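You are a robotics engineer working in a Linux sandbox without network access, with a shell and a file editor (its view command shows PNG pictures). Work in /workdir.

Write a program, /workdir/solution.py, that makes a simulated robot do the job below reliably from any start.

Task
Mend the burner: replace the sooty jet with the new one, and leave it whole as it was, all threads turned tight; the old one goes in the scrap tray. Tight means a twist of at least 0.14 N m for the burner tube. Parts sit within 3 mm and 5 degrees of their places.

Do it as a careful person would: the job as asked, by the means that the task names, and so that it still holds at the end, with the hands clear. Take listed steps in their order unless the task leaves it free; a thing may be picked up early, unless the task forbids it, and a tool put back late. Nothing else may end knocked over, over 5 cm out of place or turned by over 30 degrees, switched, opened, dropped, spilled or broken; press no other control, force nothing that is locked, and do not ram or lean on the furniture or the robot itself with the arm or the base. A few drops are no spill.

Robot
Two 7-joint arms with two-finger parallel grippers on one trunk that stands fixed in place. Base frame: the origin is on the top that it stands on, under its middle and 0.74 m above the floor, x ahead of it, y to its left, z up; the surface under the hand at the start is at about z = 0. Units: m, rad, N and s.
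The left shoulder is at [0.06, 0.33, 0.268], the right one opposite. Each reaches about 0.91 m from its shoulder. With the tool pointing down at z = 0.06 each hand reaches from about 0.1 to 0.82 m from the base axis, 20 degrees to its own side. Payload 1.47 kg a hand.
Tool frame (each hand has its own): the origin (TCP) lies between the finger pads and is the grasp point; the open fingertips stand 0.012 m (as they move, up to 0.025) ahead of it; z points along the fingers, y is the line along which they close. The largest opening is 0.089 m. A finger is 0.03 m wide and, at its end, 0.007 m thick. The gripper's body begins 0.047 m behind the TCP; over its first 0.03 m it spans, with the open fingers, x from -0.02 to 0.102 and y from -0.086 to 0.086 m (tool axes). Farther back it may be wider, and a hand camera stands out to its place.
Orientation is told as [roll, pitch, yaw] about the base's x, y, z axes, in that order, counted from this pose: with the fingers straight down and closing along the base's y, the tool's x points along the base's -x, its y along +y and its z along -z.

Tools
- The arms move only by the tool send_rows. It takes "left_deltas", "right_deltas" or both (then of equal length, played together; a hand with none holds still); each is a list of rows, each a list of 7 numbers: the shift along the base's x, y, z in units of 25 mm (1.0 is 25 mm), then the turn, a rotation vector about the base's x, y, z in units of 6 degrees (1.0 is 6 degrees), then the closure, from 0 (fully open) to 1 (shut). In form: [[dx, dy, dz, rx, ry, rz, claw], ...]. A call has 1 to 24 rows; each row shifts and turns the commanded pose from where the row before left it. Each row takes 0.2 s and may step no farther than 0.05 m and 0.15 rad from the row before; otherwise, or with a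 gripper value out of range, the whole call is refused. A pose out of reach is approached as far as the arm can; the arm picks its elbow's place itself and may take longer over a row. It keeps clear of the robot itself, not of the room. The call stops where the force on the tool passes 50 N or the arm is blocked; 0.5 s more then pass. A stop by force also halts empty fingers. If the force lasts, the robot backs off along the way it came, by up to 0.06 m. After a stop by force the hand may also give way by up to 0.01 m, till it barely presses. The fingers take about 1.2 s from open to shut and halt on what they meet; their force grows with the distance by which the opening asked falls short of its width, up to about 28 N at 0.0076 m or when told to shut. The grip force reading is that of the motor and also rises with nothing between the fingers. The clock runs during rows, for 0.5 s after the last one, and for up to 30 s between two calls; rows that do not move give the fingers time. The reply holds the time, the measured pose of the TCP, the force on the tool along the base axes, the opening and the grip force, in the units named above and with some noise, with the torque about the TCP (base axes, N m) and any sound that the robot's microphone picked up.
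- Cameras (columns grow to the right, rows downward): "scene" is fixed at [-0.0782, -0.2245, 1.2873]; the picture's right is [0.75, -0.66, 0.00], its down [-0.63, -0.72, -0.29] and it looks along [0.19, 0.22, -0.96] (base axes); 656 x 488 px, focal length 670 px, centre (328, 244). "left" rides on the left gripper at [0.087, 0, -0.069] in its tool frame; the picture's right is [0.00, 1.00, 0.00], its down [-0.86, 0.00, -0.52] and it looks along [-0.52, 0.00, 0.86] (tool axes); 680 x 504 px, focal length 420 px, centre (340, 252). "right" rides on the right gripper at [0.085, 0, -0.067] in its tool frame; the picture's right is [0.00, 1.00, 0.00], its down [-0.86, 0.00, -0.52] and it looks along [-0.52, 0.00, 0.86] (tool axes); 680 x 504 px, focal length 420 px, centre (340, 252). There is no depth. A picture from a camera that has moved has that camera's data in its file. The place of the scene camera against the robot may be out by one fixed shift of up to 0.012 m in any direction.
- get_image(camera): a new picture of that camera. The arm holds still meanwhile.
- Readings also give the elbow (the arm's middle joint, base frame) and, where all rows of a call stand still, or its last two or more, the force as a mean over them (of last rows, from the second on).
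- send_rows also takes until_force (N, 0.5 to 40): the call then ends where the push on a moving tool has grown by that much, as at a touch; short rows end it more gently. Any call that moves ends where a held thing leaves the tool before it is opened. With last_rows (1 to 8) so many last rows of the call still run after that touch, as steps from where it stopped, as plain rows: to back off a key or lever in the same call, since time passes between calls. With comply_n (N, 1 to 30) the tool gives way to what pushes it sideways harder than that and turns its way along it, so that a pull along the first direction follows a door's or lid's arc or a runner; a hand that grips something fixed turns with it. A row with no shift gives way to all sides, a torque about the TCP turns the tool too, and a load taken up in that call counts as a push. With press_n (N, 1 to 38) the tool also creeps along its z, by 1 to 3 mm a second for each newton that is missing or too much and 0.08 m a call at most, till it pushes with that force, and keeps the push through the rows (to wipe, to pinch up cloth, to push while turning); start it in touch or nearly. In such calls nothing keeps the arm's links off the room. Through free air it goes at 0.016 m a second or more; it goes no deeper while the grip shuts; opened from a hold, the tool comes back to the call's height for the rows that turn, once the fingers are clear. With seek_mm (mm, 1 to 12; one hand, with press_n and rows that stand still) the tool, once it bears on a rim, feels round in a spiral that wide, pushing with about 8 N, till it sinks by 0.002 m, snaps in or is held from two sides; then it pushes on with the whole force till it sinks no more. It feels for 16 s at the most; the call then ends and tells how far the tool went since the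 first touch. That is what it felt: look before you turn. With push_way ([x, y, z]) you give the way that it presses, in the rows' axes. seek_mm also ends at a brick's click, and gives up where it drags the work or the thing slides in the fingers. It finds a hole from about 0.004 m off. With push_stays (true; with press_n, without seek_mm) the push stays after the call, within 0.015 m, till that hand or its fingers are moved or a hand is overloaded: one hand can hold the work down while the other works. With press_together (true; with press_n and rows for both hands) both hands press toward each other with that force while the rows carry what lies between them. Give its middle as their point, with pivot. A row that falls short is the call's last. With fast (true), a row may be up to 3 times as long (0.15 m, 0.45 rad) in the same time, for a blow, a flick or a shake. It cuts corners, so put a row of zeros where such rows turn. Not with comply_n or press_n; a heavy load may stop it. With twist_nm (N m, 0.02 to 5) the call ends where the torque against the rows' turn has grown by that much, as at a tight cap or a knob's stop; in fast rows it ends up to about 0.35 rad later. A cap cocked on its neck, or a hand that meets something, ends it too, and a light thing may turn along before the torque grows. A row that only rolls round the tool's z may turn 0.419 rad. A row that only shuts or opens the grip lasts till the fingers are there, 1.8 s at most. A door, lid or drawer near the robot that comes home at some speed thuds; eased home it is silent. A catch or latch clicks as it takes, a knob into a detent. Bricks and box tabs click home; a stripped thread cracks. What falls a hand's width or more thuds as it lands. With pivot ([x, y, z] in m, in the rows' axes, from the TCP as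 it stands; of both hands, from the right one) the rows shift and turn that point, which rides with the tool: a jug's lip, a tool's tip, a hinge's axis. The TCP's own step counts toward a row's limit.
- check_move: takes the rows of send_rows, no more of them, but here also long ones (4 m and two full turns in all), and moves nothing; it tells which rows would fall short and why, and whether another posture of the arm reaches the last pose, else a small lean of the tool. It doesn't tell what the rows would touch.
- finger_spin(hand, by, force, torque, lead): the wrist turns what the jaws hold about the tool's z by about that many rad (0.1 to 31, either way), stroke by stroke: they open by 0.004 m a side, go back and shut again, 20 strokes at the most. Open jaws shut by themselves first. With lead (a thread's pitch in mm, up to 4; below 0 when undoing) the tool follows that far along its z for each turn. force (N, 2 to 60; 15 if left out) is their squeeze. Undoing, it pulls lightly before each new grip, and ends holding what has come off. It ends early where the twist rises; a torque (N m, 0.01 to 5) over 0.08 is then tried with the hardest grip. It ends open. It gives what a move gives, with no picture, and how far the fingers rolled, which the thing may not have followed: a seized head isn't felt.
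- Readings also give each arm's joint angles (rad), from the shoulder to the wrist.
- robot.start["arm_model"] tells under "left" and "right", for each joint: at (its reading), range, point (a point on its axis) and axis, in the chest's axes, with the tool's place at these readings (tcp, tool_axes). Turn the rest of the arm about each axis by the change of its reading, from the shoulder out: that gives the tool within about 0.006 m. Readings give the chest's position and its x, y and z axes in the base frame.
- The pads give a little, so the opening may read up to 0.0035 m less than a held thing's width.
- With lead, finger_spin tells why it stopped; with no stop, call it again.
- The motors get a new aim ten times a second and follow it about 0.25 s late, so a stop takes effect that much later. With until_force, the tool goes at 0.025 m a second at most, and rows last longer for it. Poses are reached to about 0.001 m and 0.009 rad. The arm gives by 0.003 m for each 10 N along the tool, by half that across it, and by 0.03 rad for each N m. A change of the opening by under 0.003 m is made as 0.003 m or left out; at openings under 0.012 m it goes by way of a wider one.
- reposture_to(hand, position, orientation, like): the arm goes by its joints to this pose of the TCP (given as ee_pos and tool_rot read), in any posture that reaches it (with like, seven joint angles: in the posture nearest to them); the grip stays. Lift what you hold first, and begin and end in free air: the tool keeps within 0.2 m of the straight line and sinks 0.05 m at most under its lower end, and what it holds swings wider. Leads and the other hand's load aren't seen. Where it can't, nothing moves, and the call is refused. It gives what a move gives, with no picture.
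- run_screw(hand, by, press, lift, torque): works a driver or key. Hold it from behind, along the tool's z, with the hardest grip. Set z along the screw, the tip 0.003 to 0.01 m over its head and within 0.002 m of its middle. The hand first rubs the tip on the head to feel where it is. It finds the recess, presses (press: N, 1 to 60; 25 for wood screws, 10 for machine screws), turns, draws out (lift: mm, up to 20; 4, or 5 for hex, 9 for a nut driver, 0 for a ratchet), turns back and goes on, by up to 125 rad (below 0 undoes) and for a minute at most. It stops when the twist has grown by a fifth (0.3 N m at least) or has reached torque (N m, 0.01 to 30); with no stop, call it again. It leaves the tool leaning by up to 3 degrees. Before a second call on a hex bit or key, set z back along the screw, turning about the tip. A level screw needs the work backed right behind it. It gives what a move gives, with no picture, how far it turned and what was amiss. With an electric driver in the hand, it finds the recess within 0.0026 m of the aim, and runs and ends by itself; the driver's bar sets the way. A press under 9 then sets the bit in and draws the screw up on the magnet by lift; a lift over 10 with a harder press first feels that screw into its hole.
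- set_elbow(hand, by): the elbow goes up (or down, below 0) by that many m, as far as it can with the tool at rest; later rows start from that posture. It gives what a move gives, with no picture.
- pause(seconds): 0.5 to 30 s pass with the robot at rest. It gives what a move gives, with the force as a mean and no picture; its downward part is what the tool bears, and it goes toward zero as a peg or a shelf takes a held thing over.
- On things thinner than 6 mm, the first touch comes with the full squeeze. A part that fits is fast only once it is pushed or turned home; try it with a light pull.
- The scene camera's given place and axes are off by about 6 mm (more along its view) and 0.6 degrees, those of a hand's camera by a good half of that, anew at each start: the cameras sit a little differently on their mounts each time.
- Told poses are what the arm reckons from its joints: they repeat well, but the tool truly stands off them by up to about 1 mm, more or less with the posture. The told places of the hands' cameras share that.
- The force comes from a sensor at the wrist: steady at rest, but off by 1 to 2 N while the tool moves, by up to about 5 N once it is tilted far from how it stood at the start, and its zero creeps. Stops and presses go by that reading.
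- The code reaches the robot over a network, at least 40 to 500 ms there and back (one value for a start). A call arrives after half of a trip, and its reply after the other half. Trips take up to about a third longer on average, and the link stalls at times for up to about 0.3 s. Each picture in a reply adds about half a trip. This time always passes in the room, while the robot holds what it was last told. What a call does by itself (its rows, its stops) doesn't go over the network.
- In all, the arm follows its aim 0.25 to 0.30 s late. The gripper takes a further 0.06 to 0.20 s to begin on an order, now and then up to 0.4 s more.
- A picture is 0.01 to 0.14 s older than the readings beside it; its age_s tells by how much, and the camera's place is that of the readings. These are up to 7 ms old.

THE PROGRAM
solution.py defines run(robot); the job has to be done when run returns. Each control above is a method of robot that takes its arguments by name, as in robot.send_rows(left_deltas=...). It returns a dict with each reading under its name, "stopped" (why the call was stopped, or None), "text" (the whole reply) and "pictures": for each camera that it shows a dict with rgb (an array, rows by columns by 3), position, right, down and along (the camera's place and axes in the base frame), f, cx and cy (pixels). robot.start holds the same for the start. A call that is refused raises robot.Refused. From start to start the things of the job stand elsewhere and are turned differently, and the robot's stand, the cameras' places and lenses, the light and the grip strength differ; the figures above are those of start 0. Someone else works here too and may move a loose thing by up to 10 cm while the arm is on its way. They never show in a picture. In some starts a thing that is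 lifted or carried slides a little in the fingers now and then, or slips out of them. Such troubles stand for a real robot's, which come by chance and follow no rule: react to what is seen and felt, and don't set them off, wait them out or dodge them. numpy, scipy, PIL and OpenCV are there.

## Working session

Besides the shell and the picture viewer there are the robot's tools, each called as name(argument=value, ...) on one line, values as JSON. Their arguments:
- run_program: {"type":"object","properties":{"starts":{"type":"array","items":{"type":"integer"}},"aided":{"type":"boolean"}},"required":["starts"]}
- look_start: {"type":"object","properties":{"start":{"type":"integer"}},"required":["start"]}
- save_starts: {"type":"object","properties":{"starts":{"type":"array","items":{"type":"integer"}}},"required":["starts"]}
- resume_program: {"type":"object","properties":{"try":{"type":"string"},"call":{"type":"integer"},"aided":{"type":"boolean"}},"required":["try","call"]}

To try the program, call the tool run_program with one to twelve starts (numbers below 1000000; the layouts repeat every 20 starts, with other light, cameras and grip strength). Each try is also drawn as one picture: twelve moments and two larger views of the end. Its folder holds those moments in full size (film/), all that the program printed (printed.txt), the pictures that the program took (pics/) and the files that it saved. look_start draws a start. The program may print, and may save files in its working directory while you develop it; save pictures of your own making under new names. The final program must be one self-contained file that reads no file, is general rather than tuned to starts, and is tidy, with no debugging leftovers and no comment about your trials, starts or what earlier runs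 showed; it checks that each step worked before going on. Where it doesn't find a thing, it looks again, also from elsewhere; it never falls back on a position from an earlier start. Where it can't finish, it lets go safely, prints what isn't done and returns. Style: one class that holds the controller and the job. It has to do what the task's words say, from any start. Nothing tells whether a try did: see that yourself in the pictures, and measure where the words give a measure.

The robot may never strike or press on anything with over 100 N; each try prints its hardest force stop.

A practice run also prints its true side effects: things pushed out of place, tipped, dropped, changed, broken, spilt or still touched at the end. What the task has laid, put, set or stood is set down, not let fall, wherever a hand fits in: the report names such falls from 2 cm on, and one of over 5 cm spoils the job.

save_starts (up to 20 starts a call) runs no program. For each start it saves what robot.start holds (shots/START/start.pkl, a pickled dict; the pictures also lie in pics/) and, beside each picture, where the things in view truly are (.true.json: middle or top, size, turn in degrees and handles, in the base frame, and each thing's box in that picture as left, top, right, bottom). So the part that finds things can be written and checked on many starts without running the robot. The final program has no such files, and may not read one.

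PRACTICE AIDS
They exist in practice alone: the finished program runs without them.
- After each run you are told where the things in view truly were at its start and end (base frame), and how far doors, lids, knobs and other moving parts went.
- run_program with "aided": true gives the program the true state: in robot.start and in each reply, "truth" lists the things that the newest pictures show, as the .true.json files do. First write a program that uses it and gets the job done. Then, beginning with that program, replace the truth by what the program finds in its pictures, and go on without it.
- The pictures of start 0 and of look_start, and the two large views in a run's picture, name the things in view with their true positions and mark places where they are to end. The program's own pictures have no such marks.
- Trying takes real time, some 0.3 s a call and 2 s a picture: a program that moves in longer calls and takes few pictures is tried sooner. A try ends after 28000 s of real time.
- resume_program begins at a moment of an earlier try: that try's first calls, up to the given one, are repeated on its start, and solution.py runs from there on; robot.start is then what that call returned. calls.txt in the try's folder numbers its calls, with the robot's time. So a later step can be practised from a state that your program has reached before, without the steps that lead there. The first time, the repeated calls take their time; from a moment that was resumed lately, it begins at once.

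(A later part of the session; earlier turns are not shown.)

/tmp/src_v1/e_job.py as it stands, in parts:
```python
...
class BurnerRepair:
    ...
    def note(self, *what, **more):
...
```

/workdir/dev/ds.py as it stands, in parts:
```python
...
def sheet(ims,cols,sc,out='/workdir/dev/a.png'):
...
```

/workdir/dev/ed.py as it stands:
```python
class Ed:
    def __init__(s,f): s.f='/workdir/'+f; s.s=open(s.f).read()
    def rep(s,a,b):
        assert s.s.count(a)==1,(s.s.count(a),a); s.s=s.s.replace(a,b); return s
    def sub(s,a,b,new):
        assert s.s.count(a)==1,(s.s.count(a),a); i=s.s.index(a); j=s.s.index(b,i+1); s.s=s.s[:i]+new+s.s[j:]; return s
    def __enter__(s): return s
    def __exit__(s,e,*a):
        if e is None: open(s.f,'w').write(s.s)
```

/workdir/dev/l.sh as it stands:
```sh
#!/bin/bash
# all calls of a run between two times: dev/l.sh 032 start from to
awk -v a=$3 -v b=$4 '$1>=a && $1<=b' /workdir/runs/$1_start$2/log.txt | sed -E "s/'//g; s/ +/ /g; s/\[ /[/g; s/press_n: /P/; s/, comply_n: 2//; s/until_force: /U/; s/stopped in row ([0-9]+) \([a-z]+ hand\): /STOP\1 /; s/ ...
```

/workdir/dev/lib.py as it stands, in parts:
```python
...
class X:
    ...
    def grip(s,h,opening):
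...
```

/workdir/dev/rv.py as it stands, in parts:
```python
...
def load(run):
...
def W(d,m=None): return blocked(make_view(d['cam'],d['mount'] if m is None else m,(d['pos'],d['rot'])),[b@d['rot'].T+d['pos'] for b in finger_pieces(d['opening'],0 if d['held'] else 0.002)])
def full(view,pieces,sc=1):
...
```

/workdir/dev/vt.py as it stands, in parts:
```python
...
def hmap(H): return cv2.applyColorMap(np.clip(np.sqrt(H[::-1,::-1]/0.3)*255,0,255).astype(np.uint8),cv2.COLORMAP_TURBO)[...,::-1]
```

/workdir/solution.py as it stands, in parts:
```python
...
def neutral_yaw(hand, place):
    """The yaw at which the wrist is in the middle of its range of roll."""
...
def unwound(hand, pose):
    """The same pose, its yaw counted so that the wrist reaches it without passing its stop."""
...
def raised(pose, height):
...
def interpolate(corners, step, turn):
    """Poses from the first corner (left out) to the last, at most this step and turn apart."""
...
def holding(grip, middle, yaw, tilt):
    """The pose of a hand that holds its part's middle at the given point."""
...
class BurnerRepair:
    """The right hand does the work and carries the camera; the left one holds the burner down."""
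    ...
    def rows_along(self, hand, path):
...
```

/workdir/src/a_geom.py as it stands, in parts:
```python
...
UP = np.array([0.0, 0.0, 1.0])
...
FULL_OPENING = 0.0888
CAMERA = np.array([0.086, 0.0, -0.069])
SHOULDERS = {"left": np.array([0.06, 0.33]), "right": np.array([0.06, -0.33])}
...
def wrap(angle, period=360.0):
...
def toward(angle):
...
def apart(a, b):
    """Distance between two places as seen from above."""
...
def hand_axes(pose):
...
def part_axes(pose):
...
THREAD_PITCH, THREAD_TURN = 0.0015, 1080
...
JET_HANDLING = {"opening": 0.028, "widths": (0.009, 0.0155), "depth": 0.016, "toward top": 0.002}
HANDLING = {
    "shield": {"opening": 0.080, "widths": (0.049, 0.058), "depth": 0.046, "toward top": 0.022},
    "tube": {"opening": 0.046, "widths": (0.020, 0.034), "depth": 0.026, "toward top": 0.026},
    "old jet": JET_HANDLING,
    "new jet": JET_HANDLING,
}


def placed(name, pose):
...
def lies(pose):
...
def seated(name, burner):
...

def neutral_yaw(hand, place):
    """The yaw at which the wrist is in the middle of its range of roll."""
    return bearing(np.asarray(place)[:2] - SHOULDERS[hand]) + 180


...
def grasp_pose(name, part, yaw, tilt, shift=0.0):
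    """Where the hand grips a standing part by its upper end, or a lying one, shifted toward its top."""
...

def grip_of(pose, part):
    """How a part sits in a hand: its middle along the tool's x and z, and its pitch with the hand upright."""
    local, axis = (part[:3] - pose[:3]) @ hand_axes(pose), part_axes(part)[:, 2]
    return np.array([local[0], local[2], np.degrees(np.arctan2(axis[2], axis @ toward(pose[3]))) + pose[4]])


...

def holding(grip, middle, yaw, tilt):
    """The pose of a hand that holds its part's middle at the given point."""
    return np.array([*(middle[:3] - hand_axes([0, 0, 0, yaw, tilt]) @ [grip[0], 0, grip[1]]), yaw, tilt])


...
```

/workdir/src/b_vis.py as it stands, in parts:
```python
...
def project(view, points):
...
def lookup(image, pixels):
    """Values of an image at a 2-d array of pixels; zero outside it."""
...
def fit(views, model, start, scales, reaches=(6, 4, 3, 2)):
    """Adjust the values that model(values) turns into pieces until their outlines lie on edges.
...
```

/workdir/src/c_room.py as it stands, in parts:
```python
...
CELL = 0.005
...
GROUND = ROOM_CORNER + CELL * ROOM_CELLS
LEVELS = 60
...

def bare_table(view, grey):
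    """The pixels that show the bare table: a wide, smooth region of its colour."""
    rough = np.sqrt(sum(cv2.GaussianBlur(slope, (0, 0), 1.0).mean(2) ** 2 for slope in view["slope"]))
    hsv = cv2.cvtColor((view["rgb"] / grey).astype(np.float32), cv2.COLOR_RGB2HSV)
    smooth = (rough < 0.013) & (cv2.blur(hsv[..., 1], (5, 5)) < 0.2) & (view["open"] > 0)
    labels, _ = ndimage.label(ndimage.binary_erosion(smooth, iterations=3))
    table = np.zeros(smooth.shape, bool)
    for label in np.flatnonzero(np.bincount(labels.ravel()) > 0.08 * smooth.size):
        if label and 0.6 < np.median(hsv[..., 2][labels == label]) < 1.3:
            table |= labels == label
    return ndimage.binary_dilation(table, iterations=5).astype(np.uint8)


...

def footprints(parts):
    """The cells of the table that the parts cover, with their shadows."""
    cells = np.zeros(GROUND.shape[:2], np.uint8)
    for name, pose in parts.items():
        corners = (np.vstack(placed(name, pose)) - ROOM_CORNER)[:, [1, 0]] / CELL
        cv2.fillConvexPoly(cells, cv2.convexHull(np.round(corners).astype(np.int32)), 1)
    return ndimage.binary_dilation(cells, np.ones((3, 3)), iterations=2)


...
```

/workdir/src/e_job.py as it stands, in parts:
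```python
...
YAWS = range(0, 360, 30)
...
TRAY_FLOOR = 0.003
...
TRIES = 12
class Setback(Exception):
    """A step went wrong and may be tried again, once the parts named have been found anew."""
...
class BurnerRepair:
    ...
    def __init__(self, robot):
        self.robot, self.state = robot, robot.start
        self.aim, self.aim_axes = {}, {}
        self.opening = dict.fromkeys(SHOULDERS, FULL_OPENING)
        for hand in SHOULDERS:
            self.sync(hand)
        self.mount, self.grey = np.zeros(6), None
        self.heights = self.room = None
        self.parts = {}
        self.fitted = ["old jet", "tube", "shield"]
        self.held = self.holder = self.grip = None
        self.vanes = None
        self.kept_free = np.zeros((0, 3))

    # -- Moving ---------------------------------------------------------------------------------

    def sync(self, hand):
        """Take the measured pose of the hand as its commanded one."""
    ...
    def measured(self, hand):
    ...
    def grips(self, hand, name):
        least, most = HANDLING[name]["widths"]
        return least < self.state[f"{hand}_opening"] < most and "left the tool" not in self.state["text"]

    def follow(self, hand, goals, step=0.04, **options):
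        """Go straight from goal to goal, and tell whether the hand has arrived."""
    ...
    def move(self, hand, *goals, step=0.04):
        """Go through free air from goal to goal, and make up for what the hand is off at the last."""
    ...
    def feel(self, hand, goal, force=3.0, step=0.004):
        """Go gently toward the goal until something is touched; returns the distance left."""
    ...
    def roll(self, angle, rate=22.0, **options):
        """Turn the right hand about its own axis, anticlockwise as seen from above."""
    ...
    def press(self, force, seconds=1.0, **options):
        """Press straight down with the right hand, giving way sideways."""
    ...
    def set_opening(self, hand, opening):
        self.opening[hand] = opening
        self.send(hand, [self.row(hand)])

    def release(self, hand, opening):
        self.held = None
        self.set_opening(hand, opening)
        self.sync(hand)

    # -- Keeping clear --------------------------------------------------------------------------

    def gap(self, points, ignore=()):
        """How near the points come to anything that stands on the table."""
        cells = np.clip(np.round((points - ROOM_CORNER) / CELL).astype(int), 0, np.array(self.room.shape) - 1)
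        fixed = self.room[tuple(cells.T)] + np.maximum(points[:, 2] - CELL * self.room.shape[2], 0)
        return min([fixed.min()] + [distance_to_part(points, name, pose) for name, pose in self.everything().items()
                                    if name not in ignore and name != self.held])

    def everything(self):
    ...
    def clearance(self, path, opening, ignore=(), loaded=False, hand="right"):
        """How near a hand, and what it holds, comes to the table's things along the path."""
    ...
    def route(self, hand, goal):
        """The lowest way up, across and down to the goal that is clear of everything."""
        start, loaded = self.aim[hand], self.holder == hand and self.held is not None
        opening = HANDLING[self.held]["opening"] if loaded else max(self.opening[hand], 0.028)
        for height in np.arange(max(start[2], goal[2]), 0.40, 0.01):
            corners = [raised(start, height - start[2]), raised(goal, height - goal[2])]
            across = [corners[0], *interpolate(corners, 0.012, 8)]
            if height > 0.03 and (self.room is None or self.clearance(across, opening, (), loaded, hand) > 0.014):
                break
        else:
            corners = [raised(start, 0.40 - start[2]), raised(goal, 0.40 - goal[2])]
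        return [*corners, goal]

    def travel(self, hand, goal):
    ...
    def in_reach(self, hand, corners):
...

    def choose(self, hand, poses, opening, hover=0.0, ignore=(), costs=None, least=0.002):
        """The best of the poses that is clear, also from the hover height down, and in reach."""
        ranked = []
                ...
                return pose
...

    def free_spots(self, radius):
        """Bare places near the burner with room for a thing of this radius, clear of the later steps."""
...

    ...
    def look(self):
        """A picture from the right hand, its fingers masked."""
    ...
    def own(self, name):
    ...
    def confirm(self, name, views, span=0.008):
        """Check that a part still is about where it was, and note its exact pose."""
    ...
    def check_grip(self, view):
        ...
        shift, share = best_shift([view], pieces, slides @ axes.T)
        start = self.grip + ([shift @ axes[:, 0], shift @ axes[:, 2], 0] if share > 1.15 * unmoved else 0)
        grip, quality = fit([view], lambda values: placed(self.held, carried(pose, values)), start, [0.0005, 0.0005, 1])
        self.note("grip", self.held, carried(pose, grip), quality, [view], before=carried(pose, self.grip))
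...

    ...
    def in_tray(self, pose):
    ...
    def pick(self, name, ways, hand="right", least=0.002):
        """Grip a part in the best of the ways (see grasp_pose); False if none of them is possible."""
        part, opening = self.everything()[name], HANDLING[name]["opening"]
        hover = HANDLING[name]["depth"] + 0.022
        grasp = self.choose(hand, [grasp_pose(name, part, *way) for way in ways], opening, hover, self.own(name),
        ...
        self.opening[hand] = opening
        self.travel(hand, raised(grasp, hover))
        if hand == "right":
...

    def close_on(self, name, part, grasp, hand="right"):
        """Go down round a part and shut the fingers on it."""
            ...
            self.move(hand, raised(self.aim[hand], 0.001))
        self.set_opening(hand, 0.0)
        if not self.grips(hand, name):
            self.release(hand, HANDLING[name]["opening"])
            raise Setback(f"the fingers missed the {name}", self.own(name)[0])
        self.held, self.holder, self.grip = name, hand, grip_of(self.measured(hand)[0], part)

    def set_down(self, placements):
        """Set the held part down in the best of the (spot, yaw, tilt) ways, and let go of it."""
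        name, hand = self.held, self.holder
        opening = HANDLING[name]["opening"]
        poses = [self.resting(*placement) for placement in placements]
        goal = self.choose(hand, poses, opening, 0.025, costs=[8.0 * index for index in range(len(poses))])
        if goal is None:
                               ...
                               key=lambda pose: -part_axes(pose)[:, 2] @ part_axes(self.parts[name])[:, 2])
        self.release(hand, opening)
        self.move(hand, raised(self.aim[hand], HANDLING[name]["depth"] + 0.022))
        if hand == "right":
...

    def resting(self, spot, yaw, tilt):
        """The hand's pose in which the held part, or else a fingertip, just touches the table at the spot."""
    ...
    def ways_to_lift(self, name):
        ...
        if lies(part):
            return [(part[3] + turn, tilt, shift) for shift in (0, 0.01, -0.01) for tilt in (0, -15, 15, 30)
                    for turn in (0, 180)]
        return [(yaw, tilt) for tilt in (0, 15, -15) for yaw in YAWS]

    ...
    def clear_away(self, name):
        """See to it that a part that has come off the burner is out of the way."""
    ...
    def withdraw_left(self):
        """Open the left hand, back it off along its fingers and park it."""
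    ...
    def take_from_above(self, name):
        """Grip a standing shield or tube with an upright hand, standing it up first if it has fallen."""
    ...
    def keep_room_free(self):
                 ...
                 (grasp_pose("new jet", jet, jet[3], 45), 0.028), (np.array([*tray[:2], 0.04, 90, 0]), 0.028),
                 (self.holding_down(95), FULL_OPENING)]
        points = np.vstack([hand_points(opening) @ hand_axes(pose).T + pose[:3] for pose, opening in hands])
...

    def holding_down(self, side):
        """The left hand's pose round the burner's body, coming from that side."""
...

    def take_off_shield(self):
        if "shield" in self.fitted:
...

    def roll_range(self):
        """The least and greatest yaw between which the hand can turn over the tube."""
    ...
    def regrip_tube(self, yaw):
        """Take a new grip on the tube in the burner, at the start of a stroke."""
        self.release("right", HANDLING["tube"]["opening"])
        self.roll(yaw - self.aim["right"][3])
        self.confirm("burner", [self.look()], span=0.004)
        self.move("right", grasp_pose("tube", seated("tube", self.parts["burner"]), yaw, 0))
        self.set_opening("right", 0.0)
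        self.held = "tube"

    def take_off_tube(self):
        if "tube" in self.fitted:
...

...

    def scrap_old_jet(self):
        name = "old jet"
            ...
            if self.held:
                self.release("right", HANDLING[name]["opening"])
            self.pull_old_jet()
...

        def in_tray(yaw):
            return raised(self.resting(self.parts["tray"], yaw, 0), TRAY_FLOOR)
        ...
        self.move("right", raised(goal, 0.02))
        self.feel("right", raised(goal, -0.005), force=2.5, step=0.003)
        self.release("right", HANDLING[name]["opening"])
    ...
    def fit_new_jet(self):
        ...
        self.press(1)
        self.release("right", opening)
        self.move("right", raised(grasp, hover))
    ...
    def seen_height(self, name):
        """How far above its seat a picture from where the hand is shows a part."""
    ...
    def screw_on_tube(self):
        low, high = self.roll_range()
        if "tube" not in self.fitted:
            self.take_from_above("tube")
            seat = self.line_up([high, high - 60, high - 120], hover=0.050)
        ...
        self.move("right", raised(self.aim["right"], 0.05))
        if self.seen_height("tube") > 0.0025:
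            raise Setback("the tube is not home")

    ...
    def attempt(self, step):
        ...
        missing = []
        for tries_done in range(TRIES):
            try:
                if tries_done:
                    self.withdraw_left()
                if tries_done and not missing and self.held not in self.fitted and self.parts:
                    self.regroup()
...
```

```bash
cd /workdir; grep -h "out of reach" runs/037_start118/log.txt | cut -c90-330 | head -3; grep -h "check:" runs/037_start102/log.txt | head -3; ls runs/037_start118/film; W=175 dev/l.sh 037 102 150 190 | grep -v " pic "; python - <<'EOF'
import pickle
d=pickle.load(open('/workdir/shots/0/start.pkl','rb'));print(d['text'][:1500]); print(d['arm_model']['right'])
EOF
```

```text
8.8 q7=80 left hand out of reach, approached as far as the arm can: row 1 (row 1: the arm would meet the robot's body; short by 0.03 m and 0.0 rad)
8.8 q7=80 left hand out of reach, approached as far as the arm can: row 1 (row 1: the arm would meet the robot's body; short by 0.03 m and 0.0 rad)
 202.9 check: right hand would fall short: row 2, 3, 4 (row 2: the arm would meet the other arm; short by 0.047 m and 0.297 rad; no clear posture reaches the last p
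 202.9 check: right hand would fall short: row 3, 4, 5, 6 (row 3: the arm would meet the other arm; short by 0.028 m and 0.105 rad; no clear posture reaches the las
 210.4 check: right hand would fall short: row 4, 5, 6 (row 4: the arm would meet the other arm; short by 0.06 m and 0.0 rad; no clear posture reaches the last pose
00_0s.png
01_40s.png
02_75s.png
03_100s.png
04_142s.png
05_200s.png
06_285s.png
07_394s.png
08_542s.png
09_638s.png
10_754s.png
11_873s.png
 151.4 r n11 p=[393.1 -61.9 98.7] r=[-0.7 0.4 19.5] F=[-0.4, 0.5, -1.3] Tz=0.02 op=28.6 q7=-157 
 152.4 r n1 p=[393.1 -61.4 99.1] r=[0. 0.1 19.5] F=[-0.3, 0.7, -1.7] Tz=0.01 op=28.6 q7=-158 
 155.3 r n11 {U2.5} p=[393.3 -60.7 73.7] r=[0. 0.1 19.6] F=[-0.4, 0.5, -0.1] Tz=0.02 op=28.6 q7=-155 STOP11 the force on the tool changed by as much as was asked; the commande
 156.7 r n1 p=[393.3 -60.7 73.6] r=[0. 0.2 19.6] F=[-0.4, 0.6, -0.5] Tz=0.01 op=46.2 q7=-155 
 158.0 r n2 p=[392.7 -60.4 121.5] r=[0. 0.1 19.5] F=[-0.4, 0.8, -0.5] Tz=0.01 op=46.2 q7=-160 
 158.0 # confirm tube [393.9 -61.1 40. 0. 90. ] q=0.78 err [-0.1 -1.1 0. ] y149 t0
 158.0 ## scrap_old_jet call 94
 164.7 r n24 p=[312.8 13.3 264.5] r=[0.2 -6. -128. ] F=[-0.4, 0.5, -0.9] Tz=0.03 op=28.6 q7=-4 
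 170.1 r n23 p=[233.6 87.6 183.9] r=[0.3 -12. 84.9] F=[-0.1, 0.3, -0.4] Tz=0.0 op=28.6 q7=123 
 171.0 r n1 p=[233.7 86.6 185.1] r=[0.2 -12. 84.9] F=[-0.3, 0.6, -0.5] Tz=-0.01 op=28.6 q7=123 
 174.6 l n14 p=[273.3 199. 182.1] r=[-0.2 -42.4 -110.2] F=[0.2, -0.3, 0.1] Tz=-0.04 op=88.7 q7=46 
 175.6 l n1 p=[274. 199.8 180.8] r=[0.2 -41.8 -109.8] F=[0.2, -0.2, 0.2] Tz=-0.04 op=88.7 q7=47 
 176.9 l n3 p=[253.4 143.1 114.6] r=[0.1 -41.7 -109.8] F=[0.3, -0.2, 0.2] Tz=-0.04 op=88.7 q7=43 
 176.9 # confirm burner [234.1 90.2 38. 0. 90. ] q=0.79 err [1.1 -0.8 0. ] y-91 t0
 178.3 l n1 p=[247.4 126.1 95.3] r=[0.1 -41.7 -109.8] F=[0.1, 0.0, -0.2] Tz=-0.01 op=88.7 q7=41 
 180.9 l n9 {U4} p=[237.8 98.6 62.2] r=[0.2 -41.7 -109.8] F=[0.2, 0.1, -0.2] Tz=-0.02 op=88.7 q7=35 
 183.8 l n1 p=[237.6 98.3 62. ] r=[0. -41.6 -109.8] F=[-0.7, -0.6, 0.1] Tz=-0.04 op=76.2 q7=35 
 185.0 r n2 p=[233.7 86. 144.7] r=[0.1 -12.2 85. ] F=[0.0, 0.2, 0.0] Tz=0.01 op=28.6 q7=121 
 185.0 # confirm burner [235.6 90.2 38. 0. 90. ] q=0.73 err [0.6 -0.8 0. ] y-91 t0
 186.3 r n1 p=[234.3 85. 128.9] r=[0. -12.2 85. ] F=[-0.4, 0.6, -0.4] Tz=-0.01 op=28.6 q7=120 
 187.3 r n1 p=[235.7 84.7 128.8] r=[0. -12.2 85. ] F=[-0.6, 0.7, -0.4] Tz=0.0 op=28.6 q7=119 
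 189.1 r n5 {U3.0} p=[235. 85.2 104.3] r=[0. -12.2 85.1] F=[-0.6, 0.5, -0.4] Tz=-0.01 op=28.6 q7=117 
time_s: 0.0
left_ee_pos: [0.3676, 0.2813, 0.3156]
left_tool_rot: [0.0, 0.0, 0.002]
left_wrist_force: [0.0, 0.0, 0.0]
left_ft_torque: [0.0, 0.0, 0.0]
left_opening: 0.0888
left_grip_force: 0.1
left_joint angles: [0.658, -0.625, -0.368, 2.304, -0.215, 1.435, -2.756]
left_elbow: [-0.0331, 0.4251, 0.534]
right_ee_pos: [0.3879, -0.0528, 0.2788]
right_tool_rot: [0.001, 0.0, 0.0]
right_wrist_force: [0.0, 0.0, 0.0]
right_ft_torque: [0.0, 0.0, 0.0]
right_opening: 0.0888
right_grip_force: 0.2
right_joint angles: [0.621, -0.164, 0.073, 2.072, 0.014, 1.232, -2.452]
right_elbow: [0.0611, -0.3249, 0.5659]
chest position: [-0.0001, -0.0001, 0.268]
chest axes: [[1.0, 0.0004, 0.0], [-0.0004, 1.0, 0.0], [0.0, 0.0, 1.0]]
{'at': [0.62169, -0.16371, 0.07348, 2.07153, 0.01449, 1.23203, -2.45219], 'range': [[-3.05433, 3.05433], [-2.02458, 2.05949], [-3.05433, 3.05433], [-0.05236, 3.15905], [-3.05433, 3.05433], [-1.65806, 3.10669], [-3.05433, 3.05433]], 'point': [[0.06, -0.33, 0.0], [0.06, -0.33, 0.0], [0.0212, -0.3578, 0.2891], [0.0609, -0.3246, 0.2977], [0.3293, -0.1018, 0.2574], [0.3293, -0.1018, 0.2574], [0.388, -0.0532, 0.1605]], 'axis': [[0.0, 0.0, 1.0], [-0.5825, 0.8129, 0.0], [-0.1325, -0.0949, 0.9866], [-0.6398, 0.7685, -0.012], [0.7277, 0.6007, -0.331], [-0.6362, 0.7716, 0.0016], [0.0, 0.0021, -1.0]], 'slides': [False, False, False, False, False, False, False], 'tcp': [0.388, -0.0529, 0.0107], 'tool_axes': [[-1.0, 0.0, 0.0], [0.0, 1.0, 0.0021], [0.0, 0.0021, -1.0]]}
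```

View /workdir/runs/037_start118/film.png

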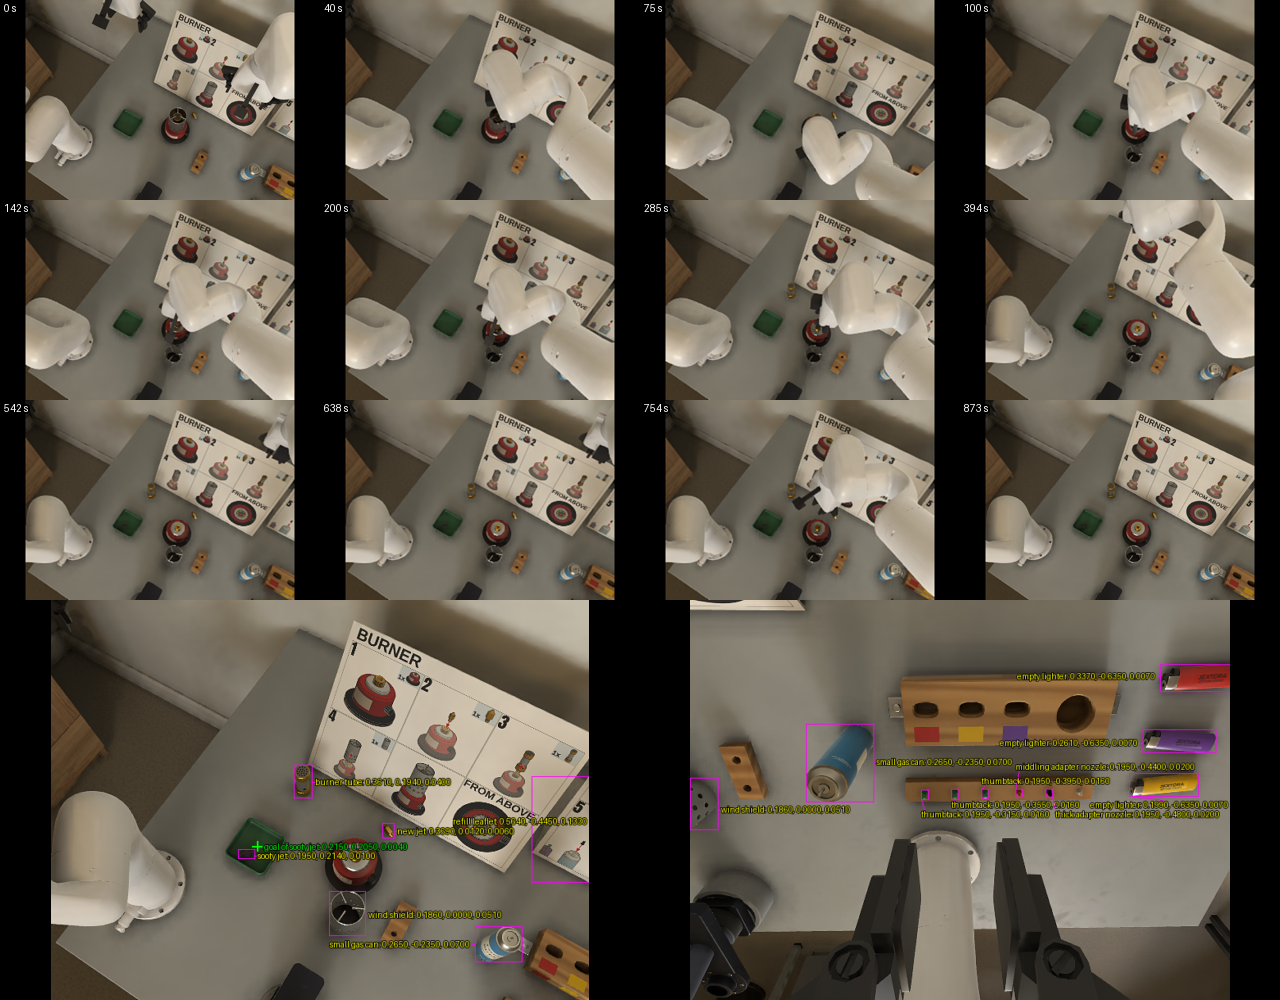

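```bash
cd /workdir/dev; cat > t11.py <<'EOF'
from rv import *
R=load('037_start118'); ims=[]
for d in R['pics'][:7]:
    v=W(d,R['pics'][-1]['mount']); m=bare_table(v,R['grey']); im=full(v,None).astype(float); im[m>0]=im[m>0]*.6+[0,0,100]; ims.append(im.astype(np.uint8)); print(v['place'])
R=load('037_start104')
for d in R['pics'][9:11]:
    ims.append(full(W(d),None))
sheet(ims,3,.8)
EOF
python t11.py
```

```text
[ 0.25 -0.19  0.42]
[0.25 0.04 0.42]
[0.22 0.29 0.42]
[0.2  0.22 0.42]
[ 0.24 -0.01  0.42]
[ 0.58 -0.12  0.42]
[0.52 0.17 0.42]
```

View /workdir/dev/a.png

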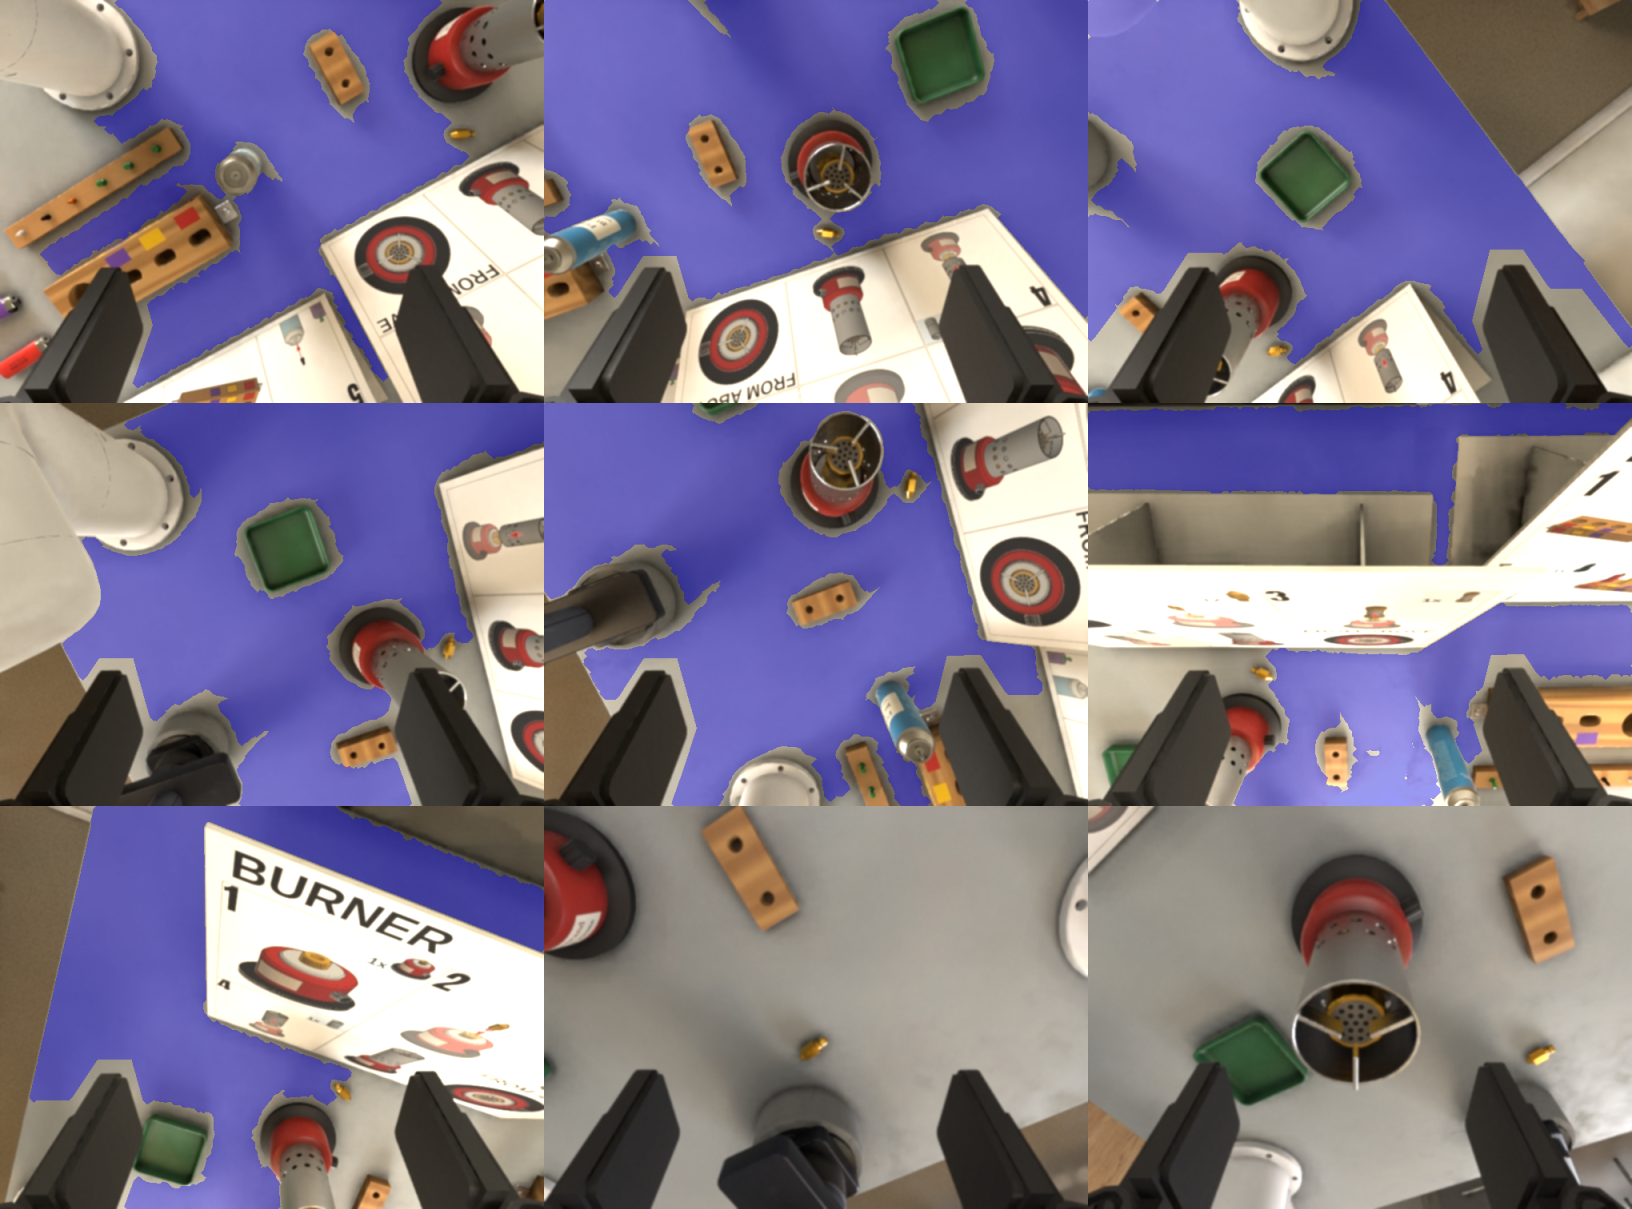

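```bash
cd /workdir; grep -n "check_move" runs/037_start102/calls.txt | sed -n '5,12p'; cat src/[a-e]_*.py > solution.py; cat >> solution.py <<'EOF'

def run(robot):
    j = BurnerRepair(robot); print(j.aim)
    import pickle; out = []
    for tray in ([0.165, 0.255], [0.165, 0.305]):
        for tilt in (0, 15, 30, -15, -30):
            line = ''
            for yaw in range(0, 360, 30):
                pose = unwound('right', holding([0, 0.027], np.array([*tray, 0.02]), yaw, tilt))
                if abs(pose[3] - neutral_yaw('right', pose)) > 168: line += ' x '; continue
                path = interpolate([j.aim['right'], raised(j.aim['right'], 0.02), raised(pose, 0.12), pose], 0.12, 40)[:24]
                t = robot.check_move(right_deltas=j.rows_along('right', path))['text']
                c = 'ok' if 'every row is in reach' in t else ('A' if 'other arm' in t else 'B' if 'body' in t else 'R') + ('!' if 'no clear posture' in t else '.')
                line += c + ' '; out.append((pose, t))
            print(tray, tilt, line)
    pickle.dump(out, open('probe.pkl', 'wb'))
EOF
```

```text
31:31 49.8 s check_move
37:37 58.9 s check_move
43:43 68.9 s check_move
88:88 148.4 s check_move
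95:95 158.9 s check_move
118:118 203.2 s check_move
119:119 203.4 s check_move
122:122 210.7 s check_move
```

resume_program(try="037_start102", call=117, aided=true)

```text
start 102: the program ran to its end; ended at 227 s after 110 calls; force stops 0; side effects: bn jet old is still touched; picture: runs/038_start102/film.png
truly, at the start (base frame, m): wind shield middle [0.235, 0.095, 0.109], turned -90.0 degrees; new jet middle [0.245, 0.173, 0.006], turned 110.0 degrees; burner tube middle [0.235, 0.095, 0.104], turned -90.0 degrees; scrap tray top [0.165, 0.255, 0.004], turned -90.0 degrees; burner leaflet middle [0.487, 0.201, 0.133], turned -95.0 degrees; bench burner middle [0.235, 0.095, 0.038], turned -90.0 degrees; small gas can middle [0.215, -0.185, 0.07], turned -90.0 degrees; scrap tray middle [0.165, 0.255, 0.009], turned -90.0 degrees
truly, at the end (base frame, m): wind shield middle [0.17, 0.031, 0.051], turned -140.0 degrees; new jet middle [0.245, 0.173, 0.006], turned 110.0 degrees; burner tube middle [0.394, -0.06, 0.04], turned 149.0 degrees; sooty jet middle [0.235, 0.09, 0.111], turned -91.0 degrees; scrap tray top [0.165, 0.255, 0.004], turned -90.0 degrees; bench burner middle [0.235, 0.091, 0.038], turned -91.0 degrees; scrap tray middle [0.165, 0.255, 0.009], turned -90.0 degrees; burner leaflet middle [0.487, 0.201, 0.133], turned -95.0 degrees
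{'left': array([  0.2498    ,   0.5809    ,   0.33      , 232.91796104,
        -0.51566202]), 'right': array([ 2.34600000e-01,  8.43000000e-02,  1.34000000e-01,  8.51097605e+01,
       -1.19178058e+01])}
[0.165, 0.255] 0 A! A! A!  x A! A! A! A! A! A! A! A! 
[0.165, 0.255] 15 A. A. A!  x A! A! A! A! A! A. A! A! 
[0.165, 0.255] 30 A. A. A!  x A! A! A! A! A. A. A. A. 
[0.165, 0.255] -15 A! A! A!  x ok A. ok A. A! A! A! A! 
[0.165, 0.255] -30 A! A! A.  x ok ok ok ok R! R! A! A! 
[0.165, 0.305] 0 A! A! A!  x A! A! A! A! A! A! A! A! 
[0.165, 0.305] 15 A! A! A!  x A! A! A! A! A! A! A! A! 
[0.165, 0.305] 30 A! A! A!  x A! A! A! A! A! A! A. A! 
[0.165, 0.305] -15 A! A! A!  x A. A. ok ok A! A! A! A! 
[0.165, 0.305] -30 A! A! A!  x ok ok ok R! R! R! R! A!
```

```bash
cd /workdir/dev; cat > x.py <<'EOF'
from ed import Ed
with Ed('src/c_room.py') as e:
    e.sub('def bare_table(','def footprints(','''def smooth_regions(view, grey):
    """The smooth regions of a picture that have the table's colour, each with its own number."""
    rough = np.sqrt(sum(cv2.GaussianBlur(slope, (0, 0), 1.0).mean(2) ** 2 for slope in view["slope"]))
    hsv = cv2.cvtColor((view["rgb"] / grey).astype(np.float32), cv2.COLOR_RGB2HSV)
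    smooth = (rough < 0.013) & (cv2.blur(hsv[..., 1], (5, 5)) < 0.2) & (view["open"] > 0)
    labels, _ = ndimage.label(ndimage.binary_erosion(smooth, iterations=3))
    kept = [label for label in np.flatnonzero(np.bincount(labels.ravel()) > 0.004 * labels.size)
            if 0.6 < np.median(hsv[..., 2][labels == label]) < 1.3]
    return labels * np.isin(labels, kept)


def bare_table(view, regions, known):
    """The pixels that show bare table: the wide regions, and small ones in front of ground known to be bare."""
    in_front = lookup(regions.astype(np.float32), project(view, GROUND))
    table = [label for label in np.unique(regions)[1:] if (regions == label).mean() > 0.08
             or known[in_front == label].sum() > 0.97 * (in_front == label).sum()]
    return ndimage.binary_dilation(np.isin(regions, table), iterations=5).astype(np.uint8)


def carve_heights(views, grey):
    """For each cell of the table the height up to which no picture has shown it to be empty."""
    regions = [smooth_regions(view, grey) for view in views]
    heights = np.full(GROUND.shape[:2], LEVELS * CELL)
    for levels in ([0], CELL * np.arange(LEVELS)[::-1]):
        tables = [bare_table(view, found, heights == 0) for view, found in zip(views, regions)]
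        for level in levels:
            empty = sum(lookup(table, project(view, GROUND + level * UP)) for view, table in zip(views, tables))
            heights[empty > 0] = level
    return heights


''')
with Ed('src/a_geom.py') as e:
    e.sub('def grip_of(','def holding(','''def crosswise(name, part, yaw):
    """The angle, 0 or 90, by which a jet lies across a hand of this yaw."""
    return 90.0 * ("jet" in name and lies(part) and abs(wrap(part[3] - yaw, 180)) > 60)


def opening_for(name, part, yaw):
    return HANDLING[name]["opening"] + JET_EXCESS * crosswise(name, part, yaw) / 90


def grip_of(name, pose, part):
    """How a part sits in a hand.

    Its middle along the tool's x and z, its pitch with the hand upright, and its heading less the hand's yaw.
    """
    local, axis, across = (part[:3] - pose[:3]) @ hand_axes(pose), part_axes(part)[:, 2], crosswise(name, part, pose[3])
    pitch = np.degrees(np.arctan2(axis[2], axis @ toward(pose[3] + across)))
    return np.array([local[0], local[2], pitch + pose[4], across])


def carried(pose, grip):
    """The pose of a part that a hand holds."""
    return np.array([*(pose[:3] + hand_axes(pose) @ [grip[0], 0, grip[1]]), pose[3] + grip[3], grip[2] - pose[4]])


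''')
    e.rep('''    "new jet": JET_HANDLING,
}
''','''    "new jet": JET_HANDLING,
}
JET_EXCESS = 0.017  # by which a jet is longer than it is wide
''')
    e.rep('''def neutral_yaw(''','''def crowding(pose):
    """By how much wrist and camera come nearer to the robot's own columns than its arms allow."""
    wrist, camera = pose[:3] + np.array([[0, 0, -0.247], CAMERA]) @ hand_axes(pose).T
    columns = [(np.zeros(2), 0.12, 0.08)] + [(shoulder, 0.175, 0.14) for shoulder in SHOULDERS.values()]
    return sum(max(for_wrist - apart(wrist, column), for_camera - apart(camera, column), 0)
               for column, for_wrist, for_camera in columns)


def neutral_yaw(''')
with Ed('src/e_job.py') as e:
    e.rep('''        self.kept_free = np.zeros((0, 3))
''','''        self.kept_free = np.zeros((0, 3))
        self.setbacks, self.chance = 0, np.random.default_rng(0)
''')
    e.rep('''        least, most = HANDLING[name]["widths"]
        return least < self.state[f"{hand}_opening"] < most and''','''        least, most = np.array(HANDLING[name]["widths"]) + JET_EXCESS * self.grip[3] / 90 * np.array([0.5, 1])
        return least < self.state[f"{hand}_opening"] < most and''')
    e.sub('    def release(self','    # -- Keeping','''    def release(self, hand, name):
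        """Open the fingers just wide enough to clear the part."""
        self.held = None
        self.set_opening(hand, self.open_for(name))
        self.sync(hand)

    def open_for(self, name):
        return HANDLING[name]["opening"] + JET_EXCESS * self.grip[3] / 90

''')
    e.rep('opening = HANDLING[self.held]["opening"] if loaded else','opening = self.open_for(self.held) if loaded else')
    e.sub('    def choose(self','    def free_spots','''    def choose(self, hand, poses, openings, hover=0.0, ignore=(), costs=0.0, least=0.002):
        """The best of the poses that is clear, also from the hover height down, and in reach.

        After setbacks the ranking is shaken a little, so that other ways get their turn.
        """
        ranked = []
        for pose, opening, cost in zip(poses, *(np.broadcast_to(values, len(poses)) for values in (openings, costs))):
            pose = unwound(hand, pose)
            twist = abs(pose[3] - neutral_yaw(hand, pose))
            room = self.clearance([raised(pose, up) for up in (0, 0.02, 0.05, 0.1)], opening, ignore, hand=hand)
            if twist < 168 and room > least:
                cost += abs(pose[3] - self.aim[hand][3]) + 4 * max(twist - 130, 0)
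                cost += 20000 * max(0.015 - room, 0) + 10000 * crowding(pose) + 40 * self.setbacks * self.chance.random()
                ranked.append((cost, pose))
        for _, pose in sorted(ranked, key=lambda entry: entry[0])[:40]:
            if self.in_reach(hand, [*self.route(hand, raised(pose, hover)), pose]):
                return pose
        return None

''')
    e.rep('[shift @ axes[:, 0], shift @ axes[:, 2], 0] if','[shift @ axes[:, 0], shift @ axes[:, 2], 0, 0] if')
    e.rep('''        grip, quality = fit([view], lambda values: placed(self.held, carried(pose, values)), start, [0.0005, 0.0005, 1])''',
          '''        grip, quality = fit([view], lambda values: placed(self.held, carried(pose, values)), start, [5e-4, 5e-4, 1, 0])''')
    e.sub('''        part, opening = self.everything()[name], HANDLING[name]["opening"]
        hover''','''        self.travel(hand, raised(grasp, hover))''','''        part, hover = self.everything()[name], HANDLING[name]["depth"] + 0.022
        grasp = self.choose(hand, [grasp_pose(name, part, *way) for way in ways],
                            [opening_for(name, part, way[0]) for way in ways], hover, self.own(name),
                            costs=4.0 * lies(part) * np.arange(len(ways)), least=least)
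        if grasp is None:
            return False
        self.opening[hand] = opening_for(name, part, grasp[3])
''')
    e.sub('''        self.set_opening(hand, 0.0)
        if not self.grips(hand, name):''','''    def set_down''','''        self.set_opening(hand, 0.0)
        self.grip = grip_of(name, self.measured(hand)[0], part)
        if not self.grips(hand, name):
            self.release(hand, name)
            raise Setback(f"the fingers missed the {name}", self.own(name)[0])
        self.held, self.holder = name, hand

''')
    e.rep('''        opening = HANDLING[name]["opening"]
        poses = [self.resting(*placement) for placement in placements]
        goal = self.choose(hand, poses, opening, 0.025, costs=[8.0 * index for index in range(len(poses))])''',
'''        poses = [self.resting(*placement) for placement in placements]
        goal = self.choose(hand, poses, self.open_for(name), 0.025, costs=8.0 * np.arange(len(poses)))''')
    e.rep('''        self.release(hand, opening)
        self.move(hand, raised(self.aim[hand], HANDLING''','''        self.release(hand, name)
        self.move(hand, raised(self.aim[hand], HANDLING''')
    e.s=e.s.replace('self.release(hand, HANDLING[name]["opening"])','self.release(hand, name)').replace('self.release("right", HANDLING[name]["opening"])','self.release("right", name)').replace('self.release("right", HANDLING["tube"]["opening"])','self.release("right", "tube")').replace('self.release("right", opening)','self.release("right", name)')
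    e.rep('''            return [(part[3] + turn, tilt, shift) for shift in (0, 0.01, -0.01) for tilt in (0, -15, 15, 30)
                    for turn in (0, 180)]''','''            tilts = (0, -15, 15, 30)
            along = [(part[3] + turn, tilt, shift) for shift in (0, 0.01, -0.01) for tilt in tilts for turn in (0, 180)]
            return along + [(part[3] + turn, tilt) for tilt in tilts for turn in (90, -90) if "jet" in name]''')
    e.sub('''        def in_tray(yaw):''','''        self.feel("right", raised(goal, -0.005), force=2.5''','''        tray = self.parts["tray"]
        poses = [raised(self.resting(tray, yaw, tilt), TRAY_FLOOR) for tilt in (0, -12, -24) for yaw in YAWS]
        goal = self.choose("right", poses, self.open_for(name), 0.04, ("tray",), costs=[-3 * pose[4] for pose in poses])
        if goal is None:
            raise Setback("the hand does not get at the tray")
        self.travel("right", raised(goal, 0.04))
        self.confirm("tray", [self.look()], span=0.012)
        goal[:2] += (self.parts["tray"] - tray)[:2]
        self.move("right", raised(goal, 0.02))
''')
    e.sub('''    def take_off_tube(self):''','''    def scrap_old_jet''','''    def loosen(self, yaw):
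        """Turn the tube anticlockwise to this yaw; where it is stiff, press hard enough to keep the burner still."""
        for _ in range(12):
            if self.aim["right"][3] > yaw - 3 or self.roll(yaw - self.aim["right"][3], press_n=10, comply_n=2, twist_nm=0.3):
                return
            self.roll(min(yaw + 5 - self.aim["right"][3], 25), rate=5, press_n=20, comply_n=2)

    def lifts_free(self, unloaded):
        """Whether the tube comes up alone, by what the wrist bears more than with an empty hand."""
        start = self.aim["right"]
        self.follow("right", [raised(start, 0.006)], step=0.002)
        self.state = self.robot.pause(seconds=0.6)
        self.note("weight", None, None, unloaded - self.state["right_wrist_force"][2])
        if unloaded - self.state["right_wrist_force"][2] < 2.2:
            return True
        self.follow("right", [start], step=0.002)
        return False

    def take_off_tube(self):
        if "tube" in self.fitted:
            low, high = self.roll_range()
            if self.held:
                self.regrip_tube(low)
            elif not self.pick("tube", [(low, 0)]):
                raise Setback("the hand does not get at the tube")
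            for _ in range(int(2 * THREAD_TURN / (high - low + 1)) + 2):
                self.press(10)
                before = self.aim["right"]
                self.loosen(high)
                rise, turns = self.aim["right"][2] - before[2], (self.aim["right"][3] - before[3]) / 360
                self.press(1)
                if rise < 0.6 * THREAD_PITCH * turns and self.lifts_free(self.unloaded):
                    break
                self.regrip_tube(low)
            else:
                raise Setback("the tube does not come off")
            self.move("right", raised(self.aim["right"], 0.008), step=0.004)
            self.grip = grip_of("tube", self.aim["right"], raised(seated("tube", self.parts["burner"]), 0.018))
            self.fitted.remove("tube")
        self.clear_away("tube")

    def plan_pull(self):
        """The side from which the left hand is to hold the burner, and the right hand's grip on the jet."""
        name = "old jet"

        def cost(side):
            room = self.clearance([self.holding_down(side)], FULL_OPENING, self.own(name), hand="left")
            return abs(side - 85) + 5000 * max(0.012 - room, 0) + 20 * self.setbacks * self.chance.random()

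        for side in sorted(range(55, 126, 10), key=cost):
            grasps = [grasp_pose(name, seated(name, self.parts["burner"]), side + turn, -12) for turn in (0, 15, 30)]
            if self.in_reach("left", [*self.route("left", self.holding_down(side, 0.16)), self.holding_down(side)]):
                grasp = self.choose("right", grasps, HANDLING[name]["opening"], 0.08, self.own(name), least=-0.005)
                if grasp is not None:
                    return side, grasp
        raise Setback("the hands do not get at the old jet")

    def pull_old_jet(self):
        """Draw the jet out of its socket while the left hand holds the burner down."""
        name = "old jet"
        side, grasp = self.plan_pull()
        self.opening.update(right=HANDLING[name]["opening"], left=FULL_OPENING)
        self.travel("right", raised(grasp, 0.08))
        self.travel("left", self.holding_down(side, 0.16))
        self.move("left", self.holding_down(side, 0.07))
        self.confirm("burner", [self.look()])
        self.move("left", self.holding_down(side, 0.045))
        if self.feel("left", self.holding_down(side), force=4, step=0.005) > 0.004:
            raise Setback("the left hand met something on its way to the burner", "burner")
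        self.set_opening("left", 0.0)
        if not 0.070 < self.state["left_opening"] < 0.083:
            raise Setback("the left hand missed the burner", "burner")
        self.move("right", raised(grasp, 0.04))
        self.confirm("burner", [self.look()], span=0.005)
        jet = seated(name, self.parts["burner"])
        self.close_on(name, jet, grasp_pose(name, jet, *grasp[3:]))
        self.move("right", raised(self.aim["right"], 0.03), step=0.004)
        self.fitted.remove(name)
        self.withdraw_left()

''')
    e.sub('''    def holding_down(self''','''    def take_off_shield''','''    def holding_down(self, side, short=0.0):
        """The left hand's pose round the burner's body, coming from that side, or this far short of it."""
        middle = self.parts["burner"][:3] + 0.008 * toward(side) + 0.002 * UP
        return unwound("left", holding([0.015, 0.017 + short], middle, side + 180, -42))

''')
    e.rep('self.holding_down(95)','self.holding_down(85)')
    e.rep('''        self.move("right", grasp_pose("tube", seated("tube", self.parts["burner"]), yaw, 0))
        self.set_opening''','''        self.move("right", grasp_pose("tube", seated("tube", self.parts["burner"]), yaw, 0))
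        self.unloaded = self.state["right_wrist_force"][2]
        self.set_opening''')
    e.rep('''        self.set_opening(hand, 0.0)
        self.grip =''','''        self.unloaded = self.state[f"{hand}_wrist_force"][2]
        self.set_opening(hand, 0.0)
        self.grip =''')
    e.rep('self.held = self.holder = self.grip = None','self.held = self.holder = self.grip = self.unloaded = None')
    e.rep('def lifts_free(self, unloaded):','def lifts_free(self):').rep('self.lifts_free(self.unloaded)','self.lifts_free()')
    e.rep('None, None, unloaded - self','None, None, self.unloaded - self').rep('if unloaded - self','if self.unloaded - self')
    e.rep('''        if self.seen_height("tube") > 0.0025:
            raise Setback("the tube is not home")''','''        if self.seen_height("tube") > 0.0028 or fresh and turned_on < THREAD_TURN - 400:
            self.take_off_tube()
            raise Setback("the tube did not go home on its thread")''')
    e.rep('''        if "tube" not in self.fitted:
            self.take_from_above("tube")''','''        fresh = "tube" not in self.fitted
        if fresh:
            self.take_from_above("tube")''')
    e.rep('''        for tries_done in range(TRIES):
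            try:
                if tries_done:
                    self.withdraw_left()
                if tries_done and not missing''','''        for self.setbacks in range(TRIES):
            try:
                if self.setbacks:
                    self.withdraw_left()
                if self.setbacks and not missing''')
EOF
python x.py; cd ..; dev/b.sh ""; cd dev; cat > t11.py <<'EOF'
from rv import *
import time
ims=[]
for r in ('037_start118','037_start104','037_start102'):
    R=load(r); vs=[W(d,R['pics'][-1]['mount']) for d in R['pics'][:9]]; t=time.time(); H=carve_heights(vs,R['grey']); print(time.time()-t)
    ims.append(hmap(H))
sheet(ims,3,3)
EOF
python t11.py
```

```text
1.1950860023498535
1.1279792785644531
1.1329028606414795
```

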